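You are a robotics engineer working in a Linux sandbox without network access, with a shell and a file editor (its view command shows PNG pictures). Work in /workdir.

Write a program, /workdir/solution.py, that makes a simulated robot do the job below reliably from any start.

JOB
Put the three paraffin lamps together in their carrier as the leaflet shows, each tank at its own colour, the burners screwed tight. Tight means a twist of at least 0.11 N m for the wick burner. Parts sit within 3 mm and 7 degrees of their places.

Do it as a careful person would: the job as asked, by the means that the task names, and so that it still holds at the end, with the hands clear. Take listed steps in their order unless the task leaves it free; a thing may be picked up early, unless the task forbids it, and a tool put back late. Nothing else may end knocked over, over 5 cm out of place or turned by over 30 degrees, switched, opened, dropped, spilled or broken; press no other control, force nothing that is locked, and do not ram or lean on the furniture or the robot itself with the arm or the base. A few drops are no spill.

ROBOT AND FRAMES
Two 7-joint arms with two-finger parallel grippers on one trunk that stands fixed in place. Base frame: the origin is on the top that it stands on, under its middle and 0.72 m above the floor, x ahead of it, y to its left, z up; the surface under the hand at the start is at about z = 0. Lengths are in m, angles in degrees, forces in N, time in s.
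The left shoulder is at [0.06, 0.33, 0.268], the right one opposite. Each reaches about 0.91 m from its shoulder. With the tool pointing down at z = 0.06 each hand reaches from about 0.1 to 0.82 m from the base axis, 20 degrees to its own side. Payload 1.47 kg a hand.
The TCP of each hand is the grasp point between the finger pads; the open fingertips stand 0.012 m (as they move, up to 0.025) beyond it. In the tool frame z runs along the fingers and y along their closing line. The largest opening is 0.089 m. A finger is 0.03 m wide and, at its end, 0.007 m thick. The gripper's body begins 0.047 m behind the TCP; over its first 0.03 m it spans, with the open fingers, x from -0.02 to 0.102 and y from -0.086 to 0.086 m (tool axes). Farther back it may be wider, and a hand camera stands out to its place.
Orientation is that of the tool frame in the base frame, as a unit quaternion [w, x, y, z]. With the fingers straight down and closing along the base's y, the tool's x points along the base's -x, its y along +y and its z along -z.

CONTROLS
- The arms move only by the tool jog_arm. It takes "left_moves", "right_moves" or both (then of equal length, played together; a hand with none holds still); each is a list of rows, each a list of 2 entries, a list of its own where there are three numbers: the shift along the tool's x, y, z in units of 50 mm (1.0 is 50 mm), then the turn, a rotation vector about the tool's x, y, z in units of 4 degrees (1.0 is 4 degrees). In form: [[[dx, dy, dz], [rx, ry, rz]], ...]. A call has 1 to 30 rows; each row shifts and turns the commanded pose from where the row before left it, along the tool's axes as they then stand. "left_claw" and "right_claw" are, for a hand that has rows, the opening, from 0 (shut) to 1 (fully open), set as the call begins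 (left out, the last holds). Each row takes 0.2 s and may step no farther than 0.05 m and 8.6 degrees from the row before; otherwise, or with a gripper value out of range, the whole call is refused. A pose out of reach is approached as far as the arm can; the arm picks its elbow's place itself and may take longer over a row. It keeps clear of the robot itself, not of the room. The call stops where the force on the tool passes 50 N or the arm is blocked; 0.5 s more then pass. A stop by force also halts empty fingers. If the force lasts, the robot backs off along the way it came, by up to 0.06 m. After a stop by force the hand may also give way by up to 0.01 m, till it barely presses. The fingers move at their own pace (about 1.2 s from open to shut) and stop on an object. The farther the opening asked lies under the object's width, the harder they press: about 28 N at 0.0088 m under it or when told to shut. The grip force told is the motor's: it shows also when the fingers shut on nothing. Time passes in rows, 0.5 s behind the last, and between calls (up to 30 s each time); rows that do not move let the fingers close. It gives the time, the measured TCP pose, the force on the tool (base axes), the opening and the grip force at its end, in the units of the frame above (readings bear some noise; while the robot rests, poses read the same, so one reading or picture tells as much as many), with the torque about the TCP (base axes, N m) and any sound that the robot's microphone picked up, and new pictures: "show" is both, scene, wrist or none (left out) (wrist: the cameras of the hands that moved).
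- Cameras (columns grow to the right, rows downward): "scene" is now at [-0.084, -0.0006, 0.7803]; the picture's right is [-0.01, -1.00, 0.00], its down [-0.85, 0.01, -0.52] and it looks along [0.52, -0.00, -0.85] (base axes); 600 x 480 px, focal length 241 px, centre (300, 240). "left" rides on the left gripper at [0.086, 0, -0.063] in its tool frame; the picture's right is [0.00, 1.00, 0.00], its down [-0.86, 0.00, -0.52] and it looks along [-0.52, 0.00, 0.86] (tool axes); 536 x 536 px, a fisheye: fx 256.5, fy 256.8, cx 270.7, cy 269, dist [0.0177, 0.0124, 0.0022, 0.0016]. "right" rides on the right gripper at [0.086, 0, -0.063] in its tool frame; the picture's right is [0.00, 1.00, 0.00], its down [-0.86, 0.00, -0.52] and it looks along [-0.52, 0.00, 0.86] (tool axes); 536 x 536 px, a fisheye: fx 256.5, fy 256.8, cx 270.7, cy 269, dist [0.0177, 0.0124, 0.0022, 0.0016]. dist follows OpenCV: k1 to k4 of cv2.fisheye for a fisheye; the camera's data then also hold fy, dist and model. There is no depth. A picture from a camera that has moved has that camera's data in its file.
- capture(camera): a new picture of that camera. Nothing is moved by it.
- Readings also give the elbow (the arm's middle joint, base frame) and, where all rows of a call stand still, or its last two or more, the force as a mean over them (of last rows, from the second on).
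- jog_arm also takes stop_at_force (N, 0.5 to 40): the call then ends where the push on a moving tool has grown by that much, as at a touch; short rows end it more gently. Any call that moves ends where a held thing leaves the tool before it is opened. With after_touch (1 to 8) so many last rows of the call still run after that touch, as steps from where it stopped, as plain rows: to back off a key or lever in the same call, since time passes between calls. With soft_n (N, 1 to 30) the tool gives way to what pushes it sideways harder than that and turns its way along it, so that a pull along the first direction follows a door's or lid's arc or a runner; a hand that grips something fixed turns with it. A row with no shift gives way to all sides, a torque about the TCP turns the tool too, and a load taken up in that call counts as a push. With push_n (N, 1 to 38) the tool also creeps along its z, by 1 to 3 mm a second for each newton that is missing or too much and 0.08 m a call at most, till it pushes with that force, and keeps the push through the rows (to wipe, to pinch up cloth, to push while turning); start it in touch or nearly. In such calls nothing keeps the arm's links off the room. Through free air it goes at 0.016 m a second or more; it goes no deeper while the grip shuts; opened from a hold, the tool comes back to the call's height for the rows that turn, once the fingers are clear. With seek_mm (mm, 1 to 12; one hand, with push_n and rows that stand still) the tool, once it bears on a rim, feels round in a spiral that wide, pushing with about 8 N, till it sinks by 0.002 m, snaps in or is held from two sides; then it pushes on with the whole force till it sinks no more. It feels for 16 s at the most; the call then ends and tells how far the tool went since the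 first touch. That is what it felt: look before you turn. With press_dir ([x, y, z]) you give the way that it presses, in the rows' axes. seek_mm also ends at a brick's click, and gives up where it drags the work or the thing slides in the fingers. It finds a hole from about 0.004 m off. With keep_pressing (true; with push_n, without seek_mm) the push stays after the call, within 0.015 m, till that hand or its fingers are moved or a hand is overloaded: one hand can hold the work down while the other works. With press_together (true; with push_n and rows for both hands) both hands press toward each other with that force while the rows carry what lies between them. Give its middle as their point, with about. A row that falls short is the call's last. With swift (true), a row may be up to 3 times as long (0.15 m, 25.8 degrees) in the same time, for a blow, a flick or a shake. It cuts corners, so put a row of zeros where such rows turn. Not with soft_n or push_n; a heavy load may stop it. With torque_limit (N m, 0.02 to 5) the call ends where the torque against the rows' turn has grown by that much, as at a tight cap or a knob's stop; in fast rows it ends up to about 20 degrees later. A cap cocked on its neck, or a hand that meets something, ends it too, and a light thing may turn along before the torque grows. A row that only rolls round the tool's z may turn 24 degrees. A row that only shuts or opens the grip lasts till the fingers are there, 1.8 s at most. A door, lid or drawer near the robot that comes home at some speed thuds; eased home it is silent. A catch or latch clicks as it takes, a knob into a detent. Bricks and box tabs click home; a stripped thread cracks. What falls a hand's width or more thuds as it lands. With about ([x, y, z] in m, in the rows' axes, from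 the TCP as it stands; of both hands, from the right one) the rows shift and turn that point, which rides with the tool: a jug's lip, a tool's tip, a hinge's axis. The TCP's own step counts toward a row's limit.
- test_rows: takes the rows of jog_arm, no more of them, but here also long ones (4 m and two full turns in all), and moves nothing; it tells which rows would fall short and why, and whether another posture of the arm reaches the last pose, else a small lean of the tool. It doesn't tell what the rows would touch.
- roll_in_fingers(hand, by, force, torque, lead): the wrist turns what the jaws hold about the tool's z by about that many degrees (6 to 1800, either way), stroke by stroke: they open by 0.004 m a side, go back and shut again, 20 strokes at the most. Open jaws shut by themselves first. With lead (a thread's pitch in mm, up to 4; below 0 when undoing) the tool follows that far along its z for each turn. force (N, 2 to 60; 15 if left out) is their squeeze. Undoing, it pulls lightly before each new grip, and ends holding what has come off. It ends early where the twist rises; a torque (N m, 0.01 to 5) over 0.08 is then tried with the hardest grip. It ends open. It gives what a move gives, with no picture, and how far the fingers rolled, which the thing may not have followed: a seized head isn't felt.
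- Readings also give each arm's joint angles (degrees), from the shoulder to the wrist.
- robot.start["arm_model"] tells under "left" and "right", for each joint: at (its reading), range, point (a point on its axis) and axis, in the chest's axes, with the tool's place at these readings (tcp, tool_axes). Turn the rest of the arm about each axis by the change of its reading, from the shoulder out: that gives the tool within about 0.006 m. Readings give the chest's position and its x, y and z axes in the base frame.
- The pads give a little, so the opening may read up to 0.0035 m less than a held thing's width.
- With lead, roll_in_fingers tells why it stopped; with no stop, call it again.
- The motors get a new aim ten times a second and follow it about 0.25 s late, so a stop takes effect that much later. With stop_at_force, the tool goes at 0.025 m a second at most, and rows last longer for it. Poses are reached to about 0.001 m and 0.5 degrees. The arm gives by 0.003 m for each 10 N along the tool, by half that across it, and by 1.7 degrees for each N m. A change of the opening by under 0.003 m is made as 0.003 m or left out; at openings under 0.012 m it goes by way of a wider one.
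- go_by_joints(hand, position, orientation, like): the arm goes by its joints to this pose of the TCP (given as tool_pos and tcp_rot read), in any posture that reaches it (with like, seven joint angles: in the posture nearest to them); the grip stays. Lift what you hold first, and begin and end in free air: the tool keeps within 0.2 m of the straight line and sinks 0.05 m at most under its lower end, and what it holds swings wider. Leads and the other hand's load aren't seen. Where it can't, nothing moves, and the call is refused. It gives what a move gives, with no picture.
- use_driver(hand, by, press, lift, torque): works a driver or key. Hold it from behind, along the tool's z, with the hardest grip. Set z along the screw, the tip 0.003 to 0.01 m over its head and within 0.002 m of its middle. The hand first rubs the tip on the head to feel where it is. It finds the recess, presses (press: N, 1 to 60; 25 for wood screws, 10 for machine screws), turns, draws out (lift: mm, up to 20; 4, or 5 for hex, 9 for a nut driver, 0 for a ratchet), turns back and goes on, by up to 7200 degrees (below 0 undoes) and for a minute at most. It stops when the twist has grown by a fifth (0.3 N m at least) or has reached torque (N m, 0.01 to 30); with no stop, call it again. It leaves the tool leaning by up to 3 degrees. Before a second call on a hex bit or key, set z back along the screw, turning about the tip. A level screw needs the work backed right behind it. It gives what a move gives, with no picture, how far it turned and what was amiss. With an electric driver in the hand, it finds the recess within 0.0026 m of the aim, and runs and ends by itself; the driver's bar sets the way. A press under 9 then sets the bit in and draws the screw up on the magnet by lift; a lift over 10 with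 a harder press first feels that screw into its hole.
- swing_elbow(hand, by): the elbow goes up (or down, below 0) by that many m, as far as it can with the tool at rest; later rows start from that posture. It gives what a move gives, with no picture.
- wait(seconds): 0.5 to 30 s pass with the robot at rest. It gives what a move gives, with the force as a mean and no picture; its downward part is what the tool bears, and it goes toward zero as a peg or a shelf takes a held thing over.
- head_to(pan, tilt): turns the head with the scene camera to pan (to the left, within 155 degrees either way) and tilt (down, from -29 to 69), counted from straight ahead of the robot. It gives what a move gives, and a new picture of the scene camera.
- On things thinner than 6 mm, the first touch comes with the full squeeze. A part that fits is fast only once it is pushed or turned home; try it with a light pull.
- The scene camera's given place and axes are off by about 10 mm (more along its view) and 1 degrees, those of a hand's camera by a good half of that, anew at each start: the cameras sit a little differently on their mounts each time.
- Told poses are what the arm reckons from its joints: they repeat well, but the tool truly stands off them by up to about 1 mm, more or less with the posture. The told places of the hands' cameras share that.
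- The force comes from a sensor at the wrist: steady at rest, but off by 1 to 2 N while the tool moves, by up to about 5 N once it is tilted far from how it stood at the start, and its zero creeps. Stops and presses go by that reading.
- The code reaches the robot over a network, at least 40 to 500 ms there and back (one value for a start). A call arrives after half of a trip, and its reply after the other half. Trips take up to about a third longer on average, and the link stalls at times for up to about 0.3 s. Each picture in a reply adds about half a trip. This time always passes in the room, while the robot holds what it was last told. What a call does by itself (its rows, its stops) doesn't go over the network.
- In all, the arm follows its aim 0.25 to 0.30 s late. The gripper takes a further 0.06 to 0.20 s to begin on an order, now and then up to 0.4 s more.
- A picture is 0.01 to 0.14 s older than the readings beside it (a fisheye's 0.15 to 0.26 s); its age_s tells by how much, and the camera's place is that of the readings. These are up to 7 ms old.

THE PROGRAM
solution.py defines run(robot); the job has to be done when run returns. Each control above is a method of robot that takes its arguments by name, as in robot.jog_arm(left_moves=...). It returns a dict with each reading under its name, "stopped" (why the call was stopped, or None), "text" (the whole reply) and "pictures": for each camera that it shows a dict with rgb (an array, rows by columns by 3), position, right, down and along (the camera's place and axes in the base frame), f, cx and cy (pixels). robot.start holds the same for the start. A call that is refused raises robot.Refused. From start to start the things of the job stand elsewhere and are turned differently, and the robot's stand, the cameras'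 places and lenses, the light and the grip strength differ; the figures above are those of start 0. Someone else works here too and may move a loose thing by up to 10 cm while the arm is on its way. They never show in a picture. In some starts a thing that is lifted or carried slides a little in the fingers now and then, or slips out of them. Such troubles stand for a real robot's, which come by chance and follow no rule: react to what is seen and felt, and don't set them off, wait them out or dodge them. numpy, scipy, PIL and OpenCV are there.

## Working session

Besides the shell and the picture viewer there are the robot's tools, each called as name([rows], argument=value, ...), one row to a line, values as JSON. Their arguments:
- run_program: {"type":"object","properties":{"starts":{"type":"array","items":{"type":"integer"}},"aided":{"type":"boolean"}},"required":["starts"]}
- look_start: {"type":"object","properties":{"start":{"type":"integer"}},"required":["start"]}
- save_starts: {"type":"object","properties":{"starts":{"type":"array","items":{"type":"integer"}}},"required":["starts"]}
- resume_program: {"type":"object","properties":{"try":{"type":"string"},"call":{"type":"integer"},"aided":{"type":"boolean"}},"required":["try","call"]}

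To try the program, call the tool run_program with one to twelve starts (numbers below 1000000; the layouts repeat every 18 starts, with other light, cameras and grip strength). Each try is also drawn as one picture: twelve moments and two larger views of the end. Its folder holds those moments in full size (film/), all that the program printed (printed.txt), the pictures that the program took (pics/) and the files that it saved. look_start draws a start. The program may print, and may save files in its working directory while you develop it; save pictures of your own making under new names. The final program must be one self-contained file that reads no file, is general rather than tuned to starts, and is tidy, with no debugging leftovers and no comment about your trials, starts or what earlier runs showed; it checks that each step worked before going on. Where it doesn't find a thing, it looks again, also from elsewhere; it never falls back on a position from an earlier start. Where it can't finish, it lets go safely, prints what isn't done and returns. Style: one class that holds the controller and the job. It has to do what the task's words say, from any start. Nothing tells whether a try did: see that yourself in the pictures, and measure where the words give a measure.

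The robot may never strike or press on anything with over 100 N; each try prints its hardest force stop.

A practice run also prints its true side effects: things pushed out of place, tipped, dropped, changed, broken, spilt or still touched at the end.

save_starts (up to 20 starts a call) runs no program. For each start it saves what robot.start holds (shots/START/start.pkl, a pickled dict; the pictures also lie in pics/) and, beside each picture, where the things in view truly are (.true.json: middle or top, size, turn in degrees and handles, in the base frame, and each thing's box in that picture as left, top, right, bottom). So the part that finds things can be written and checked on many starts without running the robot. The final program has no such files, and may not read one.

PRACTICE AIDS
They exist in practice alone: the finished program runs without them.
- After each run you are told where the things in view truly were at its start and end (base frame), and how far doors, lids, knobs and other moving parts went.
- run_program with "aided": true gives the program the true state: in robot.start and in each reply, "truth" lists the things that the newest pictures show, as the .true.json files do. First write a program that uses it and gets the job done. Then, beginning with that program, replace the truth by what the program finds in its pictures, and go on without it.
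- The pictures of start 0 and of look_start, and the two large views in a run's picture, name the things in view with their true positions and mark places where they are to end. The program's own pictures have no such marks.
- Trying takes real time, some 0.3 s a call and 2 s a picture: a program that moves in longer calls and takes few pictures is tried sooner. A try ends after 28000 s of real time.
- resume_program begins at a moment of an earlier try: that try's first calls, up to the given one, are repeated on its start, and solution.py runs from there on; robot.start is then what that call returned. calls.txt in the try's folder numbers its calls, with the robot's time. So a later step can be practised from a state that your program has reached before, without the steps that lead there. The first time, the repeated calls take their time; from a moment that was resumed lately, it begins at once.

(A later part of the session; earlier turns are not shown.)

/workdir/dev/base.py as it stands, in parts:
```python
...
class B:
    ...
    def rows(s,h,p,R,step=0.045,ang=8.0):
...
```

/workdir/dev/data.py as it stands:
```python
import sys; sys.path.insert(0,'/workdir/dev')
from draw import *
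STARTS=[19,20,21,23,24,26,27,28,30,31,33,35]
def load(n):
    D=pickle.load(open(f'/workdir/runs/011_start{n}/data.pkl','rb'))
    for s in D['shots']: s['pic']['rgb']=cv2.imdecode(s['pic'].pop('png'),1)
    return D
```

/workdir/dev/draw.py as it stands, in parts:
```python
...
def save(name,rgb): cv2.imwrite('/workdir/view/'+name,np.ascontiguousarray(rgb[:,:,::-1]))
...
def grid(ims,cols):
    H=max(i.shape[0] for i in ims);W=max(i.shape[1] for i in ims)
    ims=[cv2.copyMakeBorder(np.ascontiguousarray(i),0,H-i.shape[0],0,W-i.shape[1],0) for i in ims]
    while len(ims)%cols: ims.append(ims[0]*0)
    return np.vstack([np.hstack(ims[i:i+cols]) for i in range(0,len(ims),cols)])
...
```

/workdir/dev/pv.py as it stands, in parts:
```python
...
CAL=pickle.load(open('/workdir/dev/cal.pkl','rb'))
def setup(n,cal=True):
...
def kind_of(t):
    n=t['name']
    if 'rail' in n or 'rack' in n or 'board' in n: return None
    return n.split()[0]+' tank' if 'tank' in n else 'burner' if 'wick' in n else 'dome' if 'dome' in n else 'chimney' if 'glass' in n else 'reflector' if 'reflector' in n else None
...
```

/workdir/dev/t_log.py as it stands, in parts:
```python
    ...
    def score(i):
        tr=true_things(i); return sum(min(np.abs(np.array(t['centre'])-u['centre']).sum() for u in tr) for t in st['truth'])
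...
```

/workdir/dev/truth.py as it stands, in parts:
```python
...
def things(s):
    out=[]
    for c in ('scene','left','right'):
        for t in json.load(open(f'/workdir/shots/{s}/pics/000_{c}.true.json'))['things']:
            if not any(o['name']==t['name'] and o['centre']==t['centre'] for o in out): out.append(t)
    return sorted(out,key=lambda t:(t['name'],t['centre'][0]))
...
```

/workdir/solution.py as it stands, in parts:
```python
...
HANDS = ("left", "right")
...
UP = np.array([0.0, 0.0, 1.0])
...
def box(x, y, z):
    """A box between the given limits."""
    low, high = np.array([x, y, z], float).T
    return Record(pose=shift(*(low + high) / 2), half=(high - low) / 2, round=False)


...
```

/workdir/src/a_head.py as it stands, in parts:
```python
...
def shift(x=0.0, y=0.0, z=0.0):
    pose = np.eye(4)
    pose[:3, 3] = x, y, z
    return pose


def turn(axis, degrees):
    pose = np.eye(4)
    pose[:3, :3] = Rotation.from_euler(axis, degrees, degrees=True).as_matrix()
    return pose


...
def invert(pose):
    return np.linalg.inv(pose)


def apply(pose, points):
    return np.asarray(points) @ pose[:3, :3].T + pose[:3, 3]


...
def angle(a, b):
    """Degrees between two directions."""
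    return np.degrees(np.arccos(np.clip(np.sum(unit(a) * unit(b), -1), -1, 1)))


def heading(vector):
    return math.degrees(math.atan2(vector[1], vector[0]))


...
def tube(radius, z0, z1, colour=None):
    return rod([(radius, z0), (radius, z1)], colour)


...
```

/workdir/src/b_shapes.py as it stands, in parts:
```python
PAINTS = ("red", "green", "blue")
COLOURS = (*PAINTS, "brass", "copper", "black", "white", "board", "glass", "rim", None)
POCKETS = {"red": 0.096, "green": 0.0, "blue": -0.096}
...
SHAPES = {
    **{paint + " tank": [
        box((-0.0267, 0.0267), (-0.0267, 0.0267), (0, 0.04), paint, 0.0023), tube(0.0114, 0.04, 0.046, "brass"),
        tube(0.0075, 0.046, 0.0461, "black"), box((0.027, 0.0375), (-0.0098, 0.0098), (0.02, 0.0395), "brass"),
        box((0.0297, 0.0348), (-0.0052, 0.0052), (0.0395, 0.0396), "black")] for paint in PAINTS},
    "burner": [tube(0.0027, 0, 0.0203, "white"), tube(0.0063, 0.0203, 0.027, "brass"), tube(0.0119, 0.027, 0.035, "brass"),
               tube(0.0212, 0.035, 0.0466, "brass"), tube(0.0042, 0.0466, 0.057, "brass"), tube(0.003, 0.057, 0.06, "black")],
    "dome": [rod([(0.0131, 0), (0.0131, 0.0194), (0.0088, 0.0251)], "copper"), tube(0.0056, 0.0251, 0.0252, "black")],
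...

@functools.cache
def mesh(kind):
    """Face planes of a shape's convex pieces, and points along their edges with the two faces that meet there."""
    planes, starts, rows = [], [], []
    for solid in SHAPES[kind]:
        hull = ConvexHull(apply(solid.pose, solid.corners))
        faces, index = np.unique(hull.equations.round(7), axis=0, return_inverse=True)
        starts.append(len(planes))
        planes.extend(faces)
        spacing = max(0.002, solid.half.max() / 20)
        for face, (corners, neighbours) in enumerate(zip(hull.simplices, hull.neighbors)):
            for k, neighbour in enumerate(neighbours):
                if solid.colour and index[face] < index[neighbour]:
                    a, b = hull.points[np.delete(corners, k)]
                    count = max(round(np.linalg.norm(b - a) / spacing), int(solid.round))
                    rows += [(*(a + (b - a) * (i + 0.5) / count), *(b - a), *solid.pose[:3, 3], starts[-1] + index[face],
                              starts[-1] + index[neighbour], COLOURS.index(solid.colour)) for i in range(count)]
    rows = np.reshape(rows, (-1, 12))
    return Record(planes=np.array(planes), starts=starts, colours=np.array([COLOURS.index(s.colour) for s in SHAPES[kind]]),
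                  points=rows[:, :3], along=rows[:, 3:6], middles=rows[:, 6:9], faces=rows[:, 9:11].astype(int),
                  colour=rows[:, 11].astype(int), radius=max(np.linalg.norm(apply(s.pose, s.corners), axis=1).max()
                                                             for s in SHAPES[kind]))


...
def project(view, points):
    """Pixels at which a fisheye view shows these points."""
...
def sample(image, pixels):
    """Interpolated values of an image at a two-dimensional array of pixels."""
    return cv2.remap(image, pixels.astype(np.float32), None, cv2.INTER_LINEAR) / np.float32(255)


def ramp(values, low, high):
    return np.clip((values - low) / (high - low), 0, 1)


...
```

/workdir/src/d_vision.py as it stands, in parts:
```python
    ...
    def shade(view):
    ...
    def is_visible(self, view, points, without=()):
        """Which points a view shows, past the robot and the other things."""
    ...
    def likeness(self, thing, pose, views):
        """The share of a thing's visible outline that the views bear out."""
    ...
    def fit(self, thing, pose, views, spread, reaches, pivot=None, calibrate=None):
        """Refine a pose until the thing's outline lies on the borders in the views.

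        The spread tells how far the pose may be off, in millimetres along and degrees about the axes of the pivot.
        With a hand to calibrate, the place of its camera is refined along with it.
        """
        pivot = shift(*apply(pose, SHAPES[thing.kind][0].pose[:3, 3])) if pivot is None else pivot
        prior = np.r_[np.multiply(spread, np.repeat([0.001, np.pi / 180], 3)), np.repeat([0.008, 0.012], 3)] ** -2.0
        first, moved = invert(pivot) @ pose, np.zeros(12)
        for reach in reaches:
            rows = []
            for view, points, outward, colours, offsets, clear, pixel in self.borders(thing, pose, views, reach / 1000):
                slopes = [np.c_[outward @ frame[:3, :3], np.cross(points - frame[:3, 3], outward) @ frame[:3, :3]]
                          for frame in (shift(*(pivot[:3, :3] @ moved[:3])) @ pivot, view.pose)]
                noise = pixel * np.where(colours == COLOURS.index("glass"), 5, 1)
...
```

View /workdir/view/a.png

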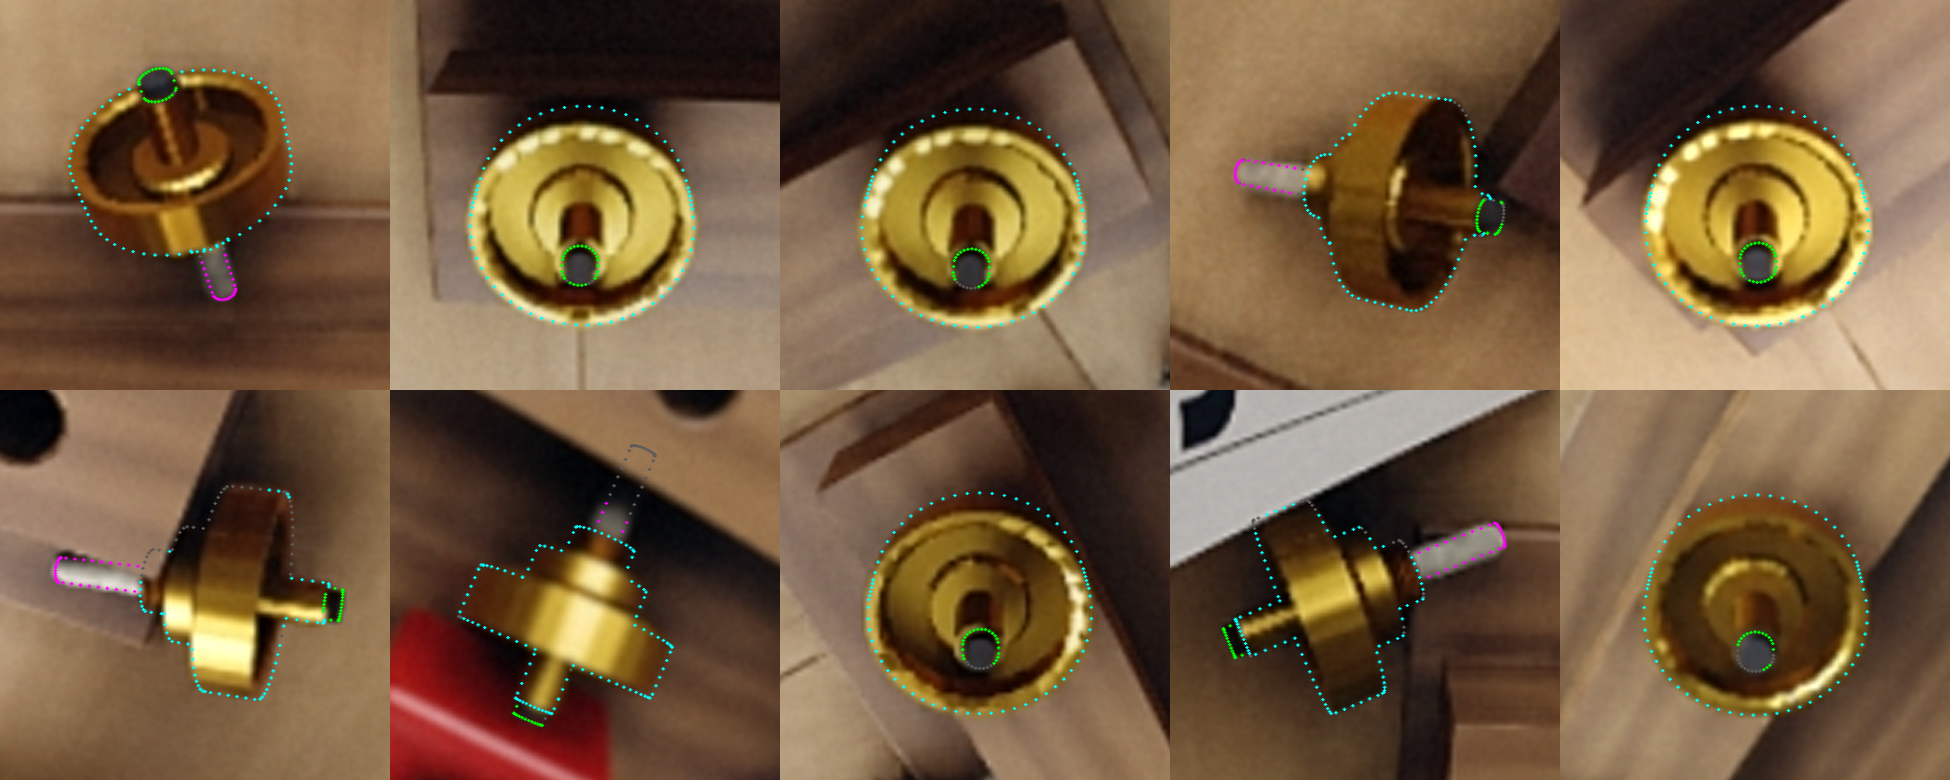

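```bash
cd /workdir; python - <<'EOF'
s=open('src/b_shapes.py').read()
s=s.replace('tube(0.0114, 0.04, 0.046, "brass")','tube(0.012, 0.04, 0.046, "brass")').replace('(0.027, 0.0375), (-0.0098, 0.0098), (0.02, 0.0395)','(0.027, 0.0374), (-0.0098, 0.0098), (0.02, 0.04)')
s=s.replace('box((0.0297, 0.0348), (-0.0052, 0.0052), (0.0395, 0.0396), "black")','box((0.0292, 0.0348), (-0.0052, 0.0052), (0.04, 0.0401), "black")')
s=s.replace('tube(0.0063, 0.0203, 0.027','tube(0.0065, 0.0203, 0.027').replace('tube(0.0212, 0.035, 0.0466, "brass"), tube(0.0042, 0.0466, 0.057, "brass"), tube(0.003, 0.057','tube(0.0211, 0.035, 0.0464, "brass"), tube(0.004, 0.0464, 0.057, "brass"), tube(0.0031, 0.057')
s=s.replace('''

@functools.cache
def mesh''','''# The colour by which a part is spotted, the height of its middle, and the tilts at which it can come to rest.
LOOKS = {
    **{paint + " tank": Record(colour=paint, middle=0.022, tilts=(0, 90)) for paint in PAINTS},
    "burner": Record(colour="brass", middle=0.04, tilts=(0, 62, 148)),
    "dome": Record(colour="copper", middle=0.012, tilts=(0, 90, 180)),
    "chimney": Record(colour="glass", middle=0.04, tilts=(0, 98)),
    "reflector": Record(colour="white", middle=0.0665, tilts=(90,)),
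}
CELL = 0.004
FLOOR_PLAN = np.stack(np.meshgrid(np.arange(-0.16, 0.8, CELL), np.arange(-0.84, 0.84, CELL), indexing="ij"), -1)


@functools.cache
def mesh''')
s=s.replace('''                  colour=rows[:, 11].astype(int), radius=max(np.linalg.norm(apply(s.pose, s.corners), axis=1).max()
                                                             for s in SHAPES[kind]))''','''                  colour=rows[:, 11].astype(int), corners=corners, radius=np.linalg.norm(corners, axis=1).max())''')
s=s.replace("    rows = np.reshape(rows, (-1, 12))\n","    rows, corners = np.reshape(rows, (-1, 12)), np.vstack([apply(s.pose, s.corners) for s in SHAPES[kind]])\n")
s+='''

def peaks(score, count, apart):
    """The highest cells of a score over the floor plan, as rows of x and y."""
    tops = np.argwhere((score == ndimage.maximum_filter(score, int(2 * apart / CELL) + 1)) & (score > 0))
    return FLOOR_PLAN[tuple(tops[np.argsort(-score[tuple(tops.T)])[:count]].T)]


def patch_mean(plan, x, y, yaw):
    """For each cell of a plan, its mean over a rectangle that is given in a frame turned by the yaw."""
    size = int(1.5 * np.abs([x, y]).max() / CELL)
    cells = np.stack(np.meshgrid(*[np.arange(-size, size + 1) * CELL] * 2, indexing="ij"), -1) @ turn("z", yaw)[:2, :2]
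    inside = np.all((cells >= [x[0], y[0]]) & (cells <= [x[1], y[1]]), 2)
    return cv2.filter2D(plan, -1, inside / inside.sum(), borderType=cv2.BORDER_CONSTANT)


def resting_poses(kind, spot, ground):
    """Ways in which a part may stand or lie with its middle over a spot."""
    look, square = LOOKS[kind], kind.endswith("tank")
    for tilt in look.tilts:
        for yaw in range(0, 360, 30 if square or tilt % 180 else 360):
            for spin in (90, 180, 270) if square and tilt else (0,):
                pose = shift(*spot) @ turn("z", yaw) @ turn("y", tilt) @ turn("z", spin) @ shift(z=-look.middle)
                yield shift(z=ground - apply(pose, mesh(kind).corners)[:, 2].min()) @ pose
'''
open('src/b_shapes.py','w').write(s)
s=open('src/d_vision.py').read()
s=s.replace("pivot = shift(*apply(pose, SHAPES[thing.kind][0].pose[:3, 3])) if pivot is None else pivot","if pivot is None:\n            pivot = shift(*apply(pose, UP * LOOKS[thing.kind].middle) if thing.kind in LOOKS else pose[:3, 3])")
s+='''
    def best_fit(self, thing, poses, views, spread, reach=10):
        """The likeness and the refined pose of the best of several guesses."""
        for keep, reaches in ((5, (reach, 0.7 * reach)), (2, (5, 4, 3)), (1, (2, 1.5, 1))):
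            poses = [self.fit(thing, pose, views, spread, reaches) for pose in poses]
            ranked = sorted(((self.likeness(thing, pose, views), pose) for pose in poses), key=lambda pair: -pair[0])
            poses = [pose for _, pose in ranked[:keep]]
        return ranked[0]

    def views_of(self, point, views, count=3):
        """The nearest views that show a point."""
        def remoteness(view):
            probes = np.asarray(point) + 0.02 * np.array([[1, 0, 0], [0, 1, 0], [-1, 0, 0], [0, -1, 0]])
            fixed = [thing for thing in self.things if thing.kind not in ("leaflet", "stand")]
            return np.linalg.norm(point - view.pose[:3, 3]) + 0.3 * np.sum(~self.is_visible(view, probes, fixed))
        ranked = sorted(((remoteness(view), i) for i, view in enumerate(views)))
        return [views[i] for far, i in ranked[:count] if far < 0.9]

    def from_above(self, views, colour, height):
        """How much of a colour the views see at one height over each cell of the floor plan, and how well they see it."""
        points = np.dstack([FLOOR_PLAN, np.full(FLOOR_PLAN.shape[:2], height)])
        total, weights = np.zeros((2, *points.shape[:2]), np.float32)
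        for view in views:
            if not hasattr(view, "coverage"):
                coarse = np.dstack([FLOOR_PLAN, np.full(FLOOR_PLAN.shape[:2], 0.03)])[1::3, 1::3]
                small = [thing for thing in self.things if thing.kind not in ("leaflet", "stand")]
                seen = self.is_visible(view, coarse.reshape(-1, 3), small).reshape(coarse.shape[:2])
                view.coverage = seen * (1 + (np.linalg.norm(coarse - view.pose[:3, 3], axis=2) / 0.35) ** 2) ** -3
            weight = cv2.resize(view.coverage, points.shape[1::-1])
            total += weight * sample(view.maps[COLOURS.index(colour)], project(view, points))
            weights += weight
        return total / (weights + 1e-6), ramp(weights, 0.003, 0.02).astype(np.float32)

    def find_carrier(self, views):
        """The carrier's pose from its three coloured strips, or None."""
        best = (0.25, None)
        for view in views:
            plans = [np.multiply(*self.from_above([view], paint, 0.0285)) for paint in PAINTS]
            scores = np.array([sum(np.minimum(patch_mean(plan, (-0.052, -0.034), (y - 0.029, y + 0.029), yaw), 0.5)
                                   - patch_mean(plan, (-0.07, -0.016), (y - 0.04, y + 0.04), yaw)
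                                   for plan, y in zip(plans, POCKETS.values())) for yaw in range(-40, 41, 8)])
            yaw, *cell = np.unravel_index(scores.argmax(), scores.shape)
            guess = shift(*FLOOR_PLAN[tuple(cell)]) @ turn("z", 8 * yaw - 40)
            best = max(best, self.best_fit(self.carrier, [guess], [view], [10, 10, 8, 1, 1, 5]), key=lambda pair: pair[0])
        return best[1]

    def find_board(self, kind, views):
        """The rack or the rail, by the reddish hue of the board that it stands on. It is looked for on its side."""
        hue, seen = self.from_above(views, "board", 0.008)
        local = apply(invert(self.room.pose), np.dstack([FLOOR_PLAN, 0 * hue]))
        seen *= (np.abs(local[..., 0] - 0.035) < 0.4) & (np.abs(local[..., 1]) < 0.59)
        plan = seen * np.clip(hue - np.median(hue[seen > 0.5]) - 0.05, -0.06, 0.06)
        plan *= local[..., 1] * (1 if kind == "rack" else -1) > 0.15
        board, yaws = SHAPES[kind][0], heading(self.room.pose[:3, 0]) + np.arange(-30, 31, 3)
        scores = np.array([patch_mean(plan, *(board.pose[:2, 3, None] + np.outer(board.half[:2], [-1, 1])), yaw) for yaw in yaws])
        yaw, *cell = np.unravel_index(scores.argmax(), scores.shape)
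        thing = Record(kind=kind, pose=shift(*FLOOR_PLAN[tuple(cell)]) @ turn("z", yaws[yaw]))
        close = self.views_of(apply(thing.pose, [0, 0.05, 0.04]), views, 5)
        thing.likeness, thing.pose = self.best_fit(thing, [thing.pose], close, [10, 10, 0.1, 0.1, 0.1, 5], 15)
        return thing

    def find_parts(self, kind, views, without=(), tries=6):
        """Parts of a kind that the views show and that aren't known yet, the likeliest first."""
        look, spots, found = LOOKS[kind], [], []
        others = [t for t in self.things if t.kind in LOOKS and not any(t is u for u in without)]
        for height in (0.022, 0.055) if kind == "burner" else (0.7 * look.middle + 0.005,):
            plan, seen = self.from_above(views, look.colour, height)
            local = apply(invert(self.room.pose), np.dstack([FLOOR_PLAN, 0 * plan]))
            seen *= (np.abs(local[..., 0] - 0.035) < 0.41) & (np.abs(local[..., 1]) < 0.595)
            plan = np.minimum(plan, np.median(plan[seen > 0.5]) + 0.2) if kind == "chimney" else plan
            near, wide = [ndimage.gaussian_filter(plan * seen, size / CELL) / (ndimage.gaussian_filter(seen, size / CELL) + 1e-6)
                          for size in (0.01, 0.03)]
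            spots += [np.r_[spot, height] for spot in peaks(seen * (near - wide - 0.01), tries, 0.02)]
        for spot in spots:
            thing, close = Record(kind=kind), self.views_of(spot, views)
            if close and all(np.linalg.norm(middle(other)[:2] - spot[:2]) > 0.015 for other in others):
                poses = [p for p in resting_poses(kind, spot[:2], 0.011 if spot[2] > 0.05 else 0.004)
                         if kind != "burner" or (p[2, 2] > 0.9) == (spot[2] > 0.05)]
                thing.likeness, thing.pose = self.best_fit(thing, poses, close, [8, 8, 4, 8, 8, 15])
                found.append(thing)
        found.sort(key=lambda thing: -thing.likeness)
        return [thing for i, thing in enumerate(found)
                if all(np.linalg.norm(middle(thing) - middle(other)) > 0.025 for other in found[:i] + others)]
'''
open('src/d_vision.py','w').write(s)
s=open('src/b_shapes.py').read()
s+='''

def middle(part):
    return apply(part.pose, UP * LOOKS[part.kind].middle)
'''
open('src/b_shapes.py','w').write(s)
EOF
cat > dev/tsurvey.py <<'EOF'
from pv import *
for n in map(int,sys.argv[1:]):
    j,V=setup(n,False); t0=time.time()
    j.carrier=Record(kind='carrier')
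    P=j.find_carrier(V[:2])
    print('==',n,'carrier',None if P is None else ((P[:3,3]-[*j.car[:2],0])*1e3).round(1),None if P is None else round(heading(P[:3,0]),1),round(time.time()-t0,1))
    if P is None: P=shift(*j.car[:2])
    P=shift(*P[:2,3])@turn('z',heading(P[:3,0]))
    j.carrier.pose=P; j.room=Record(kind='room',pose=P); j.things+=[j.room,j.carrier,Record(kind='leaflet',pose=P@shift(0.133))]
    for h in HANDS:
        vs=[v for v in V if v.hand==h and v.tag[:3] in('cal','sur','sta')]
        P=j.fit(j.carrier,j.carrier.pose,vs,[10,10,0.01,0.01,0.01,3],[12,10,8,5,3,2,1,1],calibrate=h)
        for v in V: v.pose=v.told@j.correction[v.hand]
        j.carrier.pose=P; c=j.correction[h]
        print('  cal',h,(np.r_[c[:3,3],Rotation.from_matrix(c[:3,:3]).as_rotvec()]-CAL[n,h][:6]).round(4)*1e3,((P[:3,3]-[*j.car[:2],0])*1e3).round(1),round(heading(P[:3,0]),2),round(j.likeness(j.carrier,P,vs),2))
    j.room.pose=P; j.things[-1].pose=P@shift(0.133)
    vs=[v for v in V if v.tag[:3] in('sur','sta') or v.tag=='cal4']
    for v in vs: j.shade(v); v.__dict__.pop('coverage',None)
    lf=j.things[-1]; l,L=j.best_fit(lf,[lf.pose],vs,[10,10,.1,.1,2,3],15); d=invert(P)@L; print('  leaflet',round(l,2),(d[:3,3]*1e3).round(1),Rotation.from_matrix(d[:3,:3]).as_rotvec(degrees=True).round(1))
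    for k in('rack','rail'):
        b=j.find_board(k,vs); j.things.append(b); print('  ',k,(invert(P)@b.pose)[:2,3].round(3),round(heading(b.pose[:3,0]),1),round(b.likeness,2),round(time.time()-t0,1))
    T=[t for v in V[:2]+vs for t in v.truth if kind_of(t)]
    for k in[p+' tank' for p in PAINTS]+['burner','dome','chimney']:
        F=j.find_parts(k,vs,tries=2 if 'tank' in k else 6); need=1 if 'tank' in k else 3; s=''
        for i,f in enumerate(F[:need+2]):
            cen=apply(f.pose,[0.005,0,0.023] if 'tank' in k else [0,0,dict(burner=.036,dome=.0125,chimney=.048)[k]])
            t=min([t for t in T if kind_of(t)==k],key=lambda t:np.linalg.norm(t['centre']-cen)); e=np.linalg.norm(t['centre']-cen)*1e3
            s+=' | %s%.2f e%.0f t%.0f/%d'%('' if (e<12)==(i<need) else '!!',f.likeness,e,angle(f.pose[:3,2],UP),t['tilt'])+(' y%.0f'%((heading(f.pose[:3,0])-t['yaw']-90+180)%360-180) if 'tank' in k and i==0 else '')
        j.things+=F[:need]; print('  ',k,s,round(time.time()-t0,1),flush=True)
EOF
cd dev; export OMP_NUM_THREADS=1 OPENBLAS_NUM_THREADS=1; python tsurvey.py 19 21 23 > /tmp/o1 2>&1 & python tsurvey.py 28 31 33 > /tmp/o2 2>&1; wait; cat /tmp/o1 /tmp/o2
```

```text
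== 19 carrier [ 2.9 -3.   6.5] -0.3 0.7
  cal left [ 0.4  0.2  0.6  1.3 -2.3  1.2] [ 0.6 -0.2 -0. ] -0.19 0.88
  cal right [-0.1  0.3  0.4  1.7  0.6 -0.3] [ 0.9  1.8 -0. ] 0.11 0.85
  leaflet 0.73 [130.   -1.4   0.4] [ 0.3 -0.3 -0.2]
   rack [0.041 0.278] -0.7 0.57 1.5
   rail [ 0.041 -0.403] 0.5 0.63 1.7
   red tank  | 0.68 e7 t77/0 y-89 | 0.36 e463 t85/0 3.3
   green tank  | !!0.57 e13 t95/11 y-1 | 0.41 e439 t88/11 4.9
   blue tank  | !!0.56 e12 t86/0 y-62 | 0.35 e460 t91/0 6.5
   burner  | 0.62 e5 t13/0 | 0.57 e7 t72/74 | 0.48 e7 t63/62 | 0.28 e240 t56/74 | 0.23 e97 t34/62 8.5
   dome  | 0.79 e3 t6/0 | 0.76 e2 t2/0 | 0.68 e7 t168/0 | 0.33 e706 t90/0 | 0.27 e944 t99/0 9.4
   chimney  | !!0.66 e610 t95/0 | !!0.54 e345 t103/0 | !!0.49 e700 t87/0 10.7
== 21 carrier [-12.5  -1.3  17. ] 0.4 0.7
  cal left [-0.   0.1  0.3  0.7 -0.2  1.2] [ 0.3 -0.1  0. ] -0.11 0.85
  cal right [ 0.1  0.2  0.2  1.2 -0.5 -0.6] [ 0.9 -0.2 -0. ] -0.02 0.91
  leaflet 0.79 [128.2  -0.    0.5] [ 0.  -0.2  0. ]
   rack [0.06  0.288] -0.1 0.45 1.4
   rail [ 0.041 -0.402] 0.2 0.66 1.7
   red tank  | 0.60 e12 t85/9 y-38 | 0.22 e394 t97/9 3.3
   green tank  | !!0.49 e511 t108/15 y137 | 0.48 e14 t81/15 4.9
   blue tank  | 0.55 e9 t92/12 y-146 | 0.24 e549 t102/12 6.5
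   burner  | 0.67 e4 t5/0 | 0.67 e3 t4/0 | 0.60 e6 t63/62 | 0.49 e171 t49/62 | 0.24 e28 t9/62 9.3
   dome  | 0.84 e1 t0/0 | 0.78 e1 t1/0 | 0.73 e1 t1/0 | 0.33 e250 t72/0 10.3
   chimney  | 0.83 e1 t1/0 | 0.73 e6 t3/0 | !!0.48 e761 t8/0 11.8
== 23 carrier [ 6.3 -3.2 -0.3] -0.2 0.7
  cal left [ 0.   0.   0.3  0.6 -0.5  1.3] [ 0.3  0.4 -0. ] -0.01 0.85
  cal right [ 0.1  0.2  0.3  1.1 -0.7 -0.7] [ 0.7  0.2 -0. ] 0.03 0.89
  leaflet 0.8 [141.7   5.5   0.4] [ 0.2 -0.2  0.1]
   rack [0.022 0.287] -1.0 0.46 1.5
   rail [ 0.041 -0.402] 0.2 0.67 1.8
   red tank  | !!0.54 e17 t92/0 y180 3.6
   green tank  | !!0.63 e13 t112/0 y1 5.5
   blue tank  | 0.52 e11 t85/0 y141 | 0.29 e506 t85/0 7.2
   burner  | 0.70 e6 t9/0 | 0.62 e5 t75/74 | 0.60 e5 t5/0 | 0.23 e31 t15/74 | 0.20 e93 t20/0 9.2
   dome  | 0.80 e1 t1/0 | 0.77 e1 t1/0 | 0.72 e1 t0/0 | 0.19 e542 t92/0 | 0.12 e448 t89/0 10.2
   chimney  | !!0.45 e342 t99/0 11.4
== 28 carrier [  4.1 -10.    2.5] 0.2 0.7
  cal left [-0.6 -0.3  0.4 -0.   1.9  2. ] [ 0.1  0.1 -0. ] 0.06 0.84
  cal right [-0.2  0.6  0.5  2.5  1.   0. ] [-0.8  0.9 -0. ] 0.25 0.84
  leaflet 0.22 [127.2   3.7   0. ] [ 0.3  1.2 -0.1]
   rack [0.043 0.292] 1.1 0.56 1.5
   rail [ 0.04  -0.402] 0.5 0.62 1.7
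   red tank  | 0.48 e12 t83/0 y-79 | 0.38 e333 t85/0 3.4
   green tank  | !!0.57 e13 t98/0 y1 5.0
   blue tank  | !!0.50 e23 t101/11 y-6 | 0.25 e548 t83/11 6.7
   burner  | 0.69 e7 t57/62 | 0.65 e6 t4/0 | 0.53 e7 t79/83 | 0.36 e154 t126/0 | 0.21 e24 t9/83 8.7
   dome  | 0.80 e3 t1/0 | 0.78 e1 t1/0 | 0.71 e2 t1/0 | 0.26 e885 t106/0 | 0.22 e604 t165/0 9.7
   chimney  | !!0.58 e750 t92/0 | !!0.53 e611 t92/0 | !!0.36 e334 t85/0 10.9
== 31 carrier [-1.8 -2.3  4.9] 0.5 0.7
  cal left [-0.1 -0.1  0.3  0.3  0.1  1.1] [ 0.4  0.3 -0. ] 0.03 0.85
  cal right [ 0.2  0.3  0.3  1.7 -0.9 -1.2] [ 0.6 -0.2  0. ] 0.03 0.88
  leaflet 0.8 [127.7   0.3   0.5] [0.3 0.2 0.1]
   rack [0.034 0.3  ] -2.0 0.61 1.4
   rail [ 0.04  -0.402] 0.3 0.63 1.7
   red tank  | 0.50 e11 t86/0 y87 3.3
   green tank  | !!0.48 e13 t92/0 y2 5.1
   blue tank  | 0.55 e7 t91/12 y-151 | 0.34 e540 t86/12 6.8
   burner  | 0.66 e7 t7/0 | 0.65 e4 t75/75 | 0.63 e7 t72/75 | 0.19 e30 t17/75 | 0.07 e107 t8/75 8.8
   dome  | 0.81 e2 t26/22 | 0.81 e1 t25/25 | 0.63 e1 t2/0 | 0.14 e554 t94/25 9.7
   chimney  | !!0.49 e344 t96/0 10.5
== 33 carrier [12.2 36.1 34.4] 0.4 0.8
  cal left [  1.3  -0.9   6.8   7.7 -10.7   6.8] [ 0.1 28.4  0. ] -0.48 0.4
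  cal right [-1.1 -0.2  3.6  4.4  6.1  0.5] [ 0.  18.2 -0. ] 0.21 0.5
  leaflet 0.49 [126.1  -6.    0.1] [-0.1  4.2 -0.5]
   rack [0.042 0.261] -1.2 0.39 1.6
   rail [ 0.069 -0.135] 4.8 0.2 1.9
   red tank  | !!0.59 e15 t107/0 y176 | 0.21 e319 t107/0 3.9
   green tank  | 0.63 e12 t24/0 y1 | 0.40 e462 t102/0 5.7
   blue tank  | 0.75 e11 t2/0 y-0 | 0.39 e266 t87/0 6.7
   burner  | 0.61 e4 t5/0 | 0.59 e4 t35/0 | 0.49 e7 t62/62 | 0.31 e148 t85/62 | 0.24 e33 t5/62 8.6
   dome  | 0.80 e4 t1/0 | 0.74 e6 t3/0 | 0.65 e2 t3/0 | 0.39 e692 t12/0 | 0.30 e661 t80/0 9.5
   chimney  | !!0.66 e347 t100/0 10.0
```

```bash
cd /workdir/dev; cat > /tmp/t6.py <<'EOF'
import sys; sys.path.insert(0,'/workdir/dev')
from pv import *
ims=[]
for n in(33,24,30):
    D=load(n); ims+=[s['pic']['rgb'] for s in D['shots'][:2]]
save('a.png',grid(ims,3))
EOF
python /tmp/t6.py
```

```text
(no output)
```

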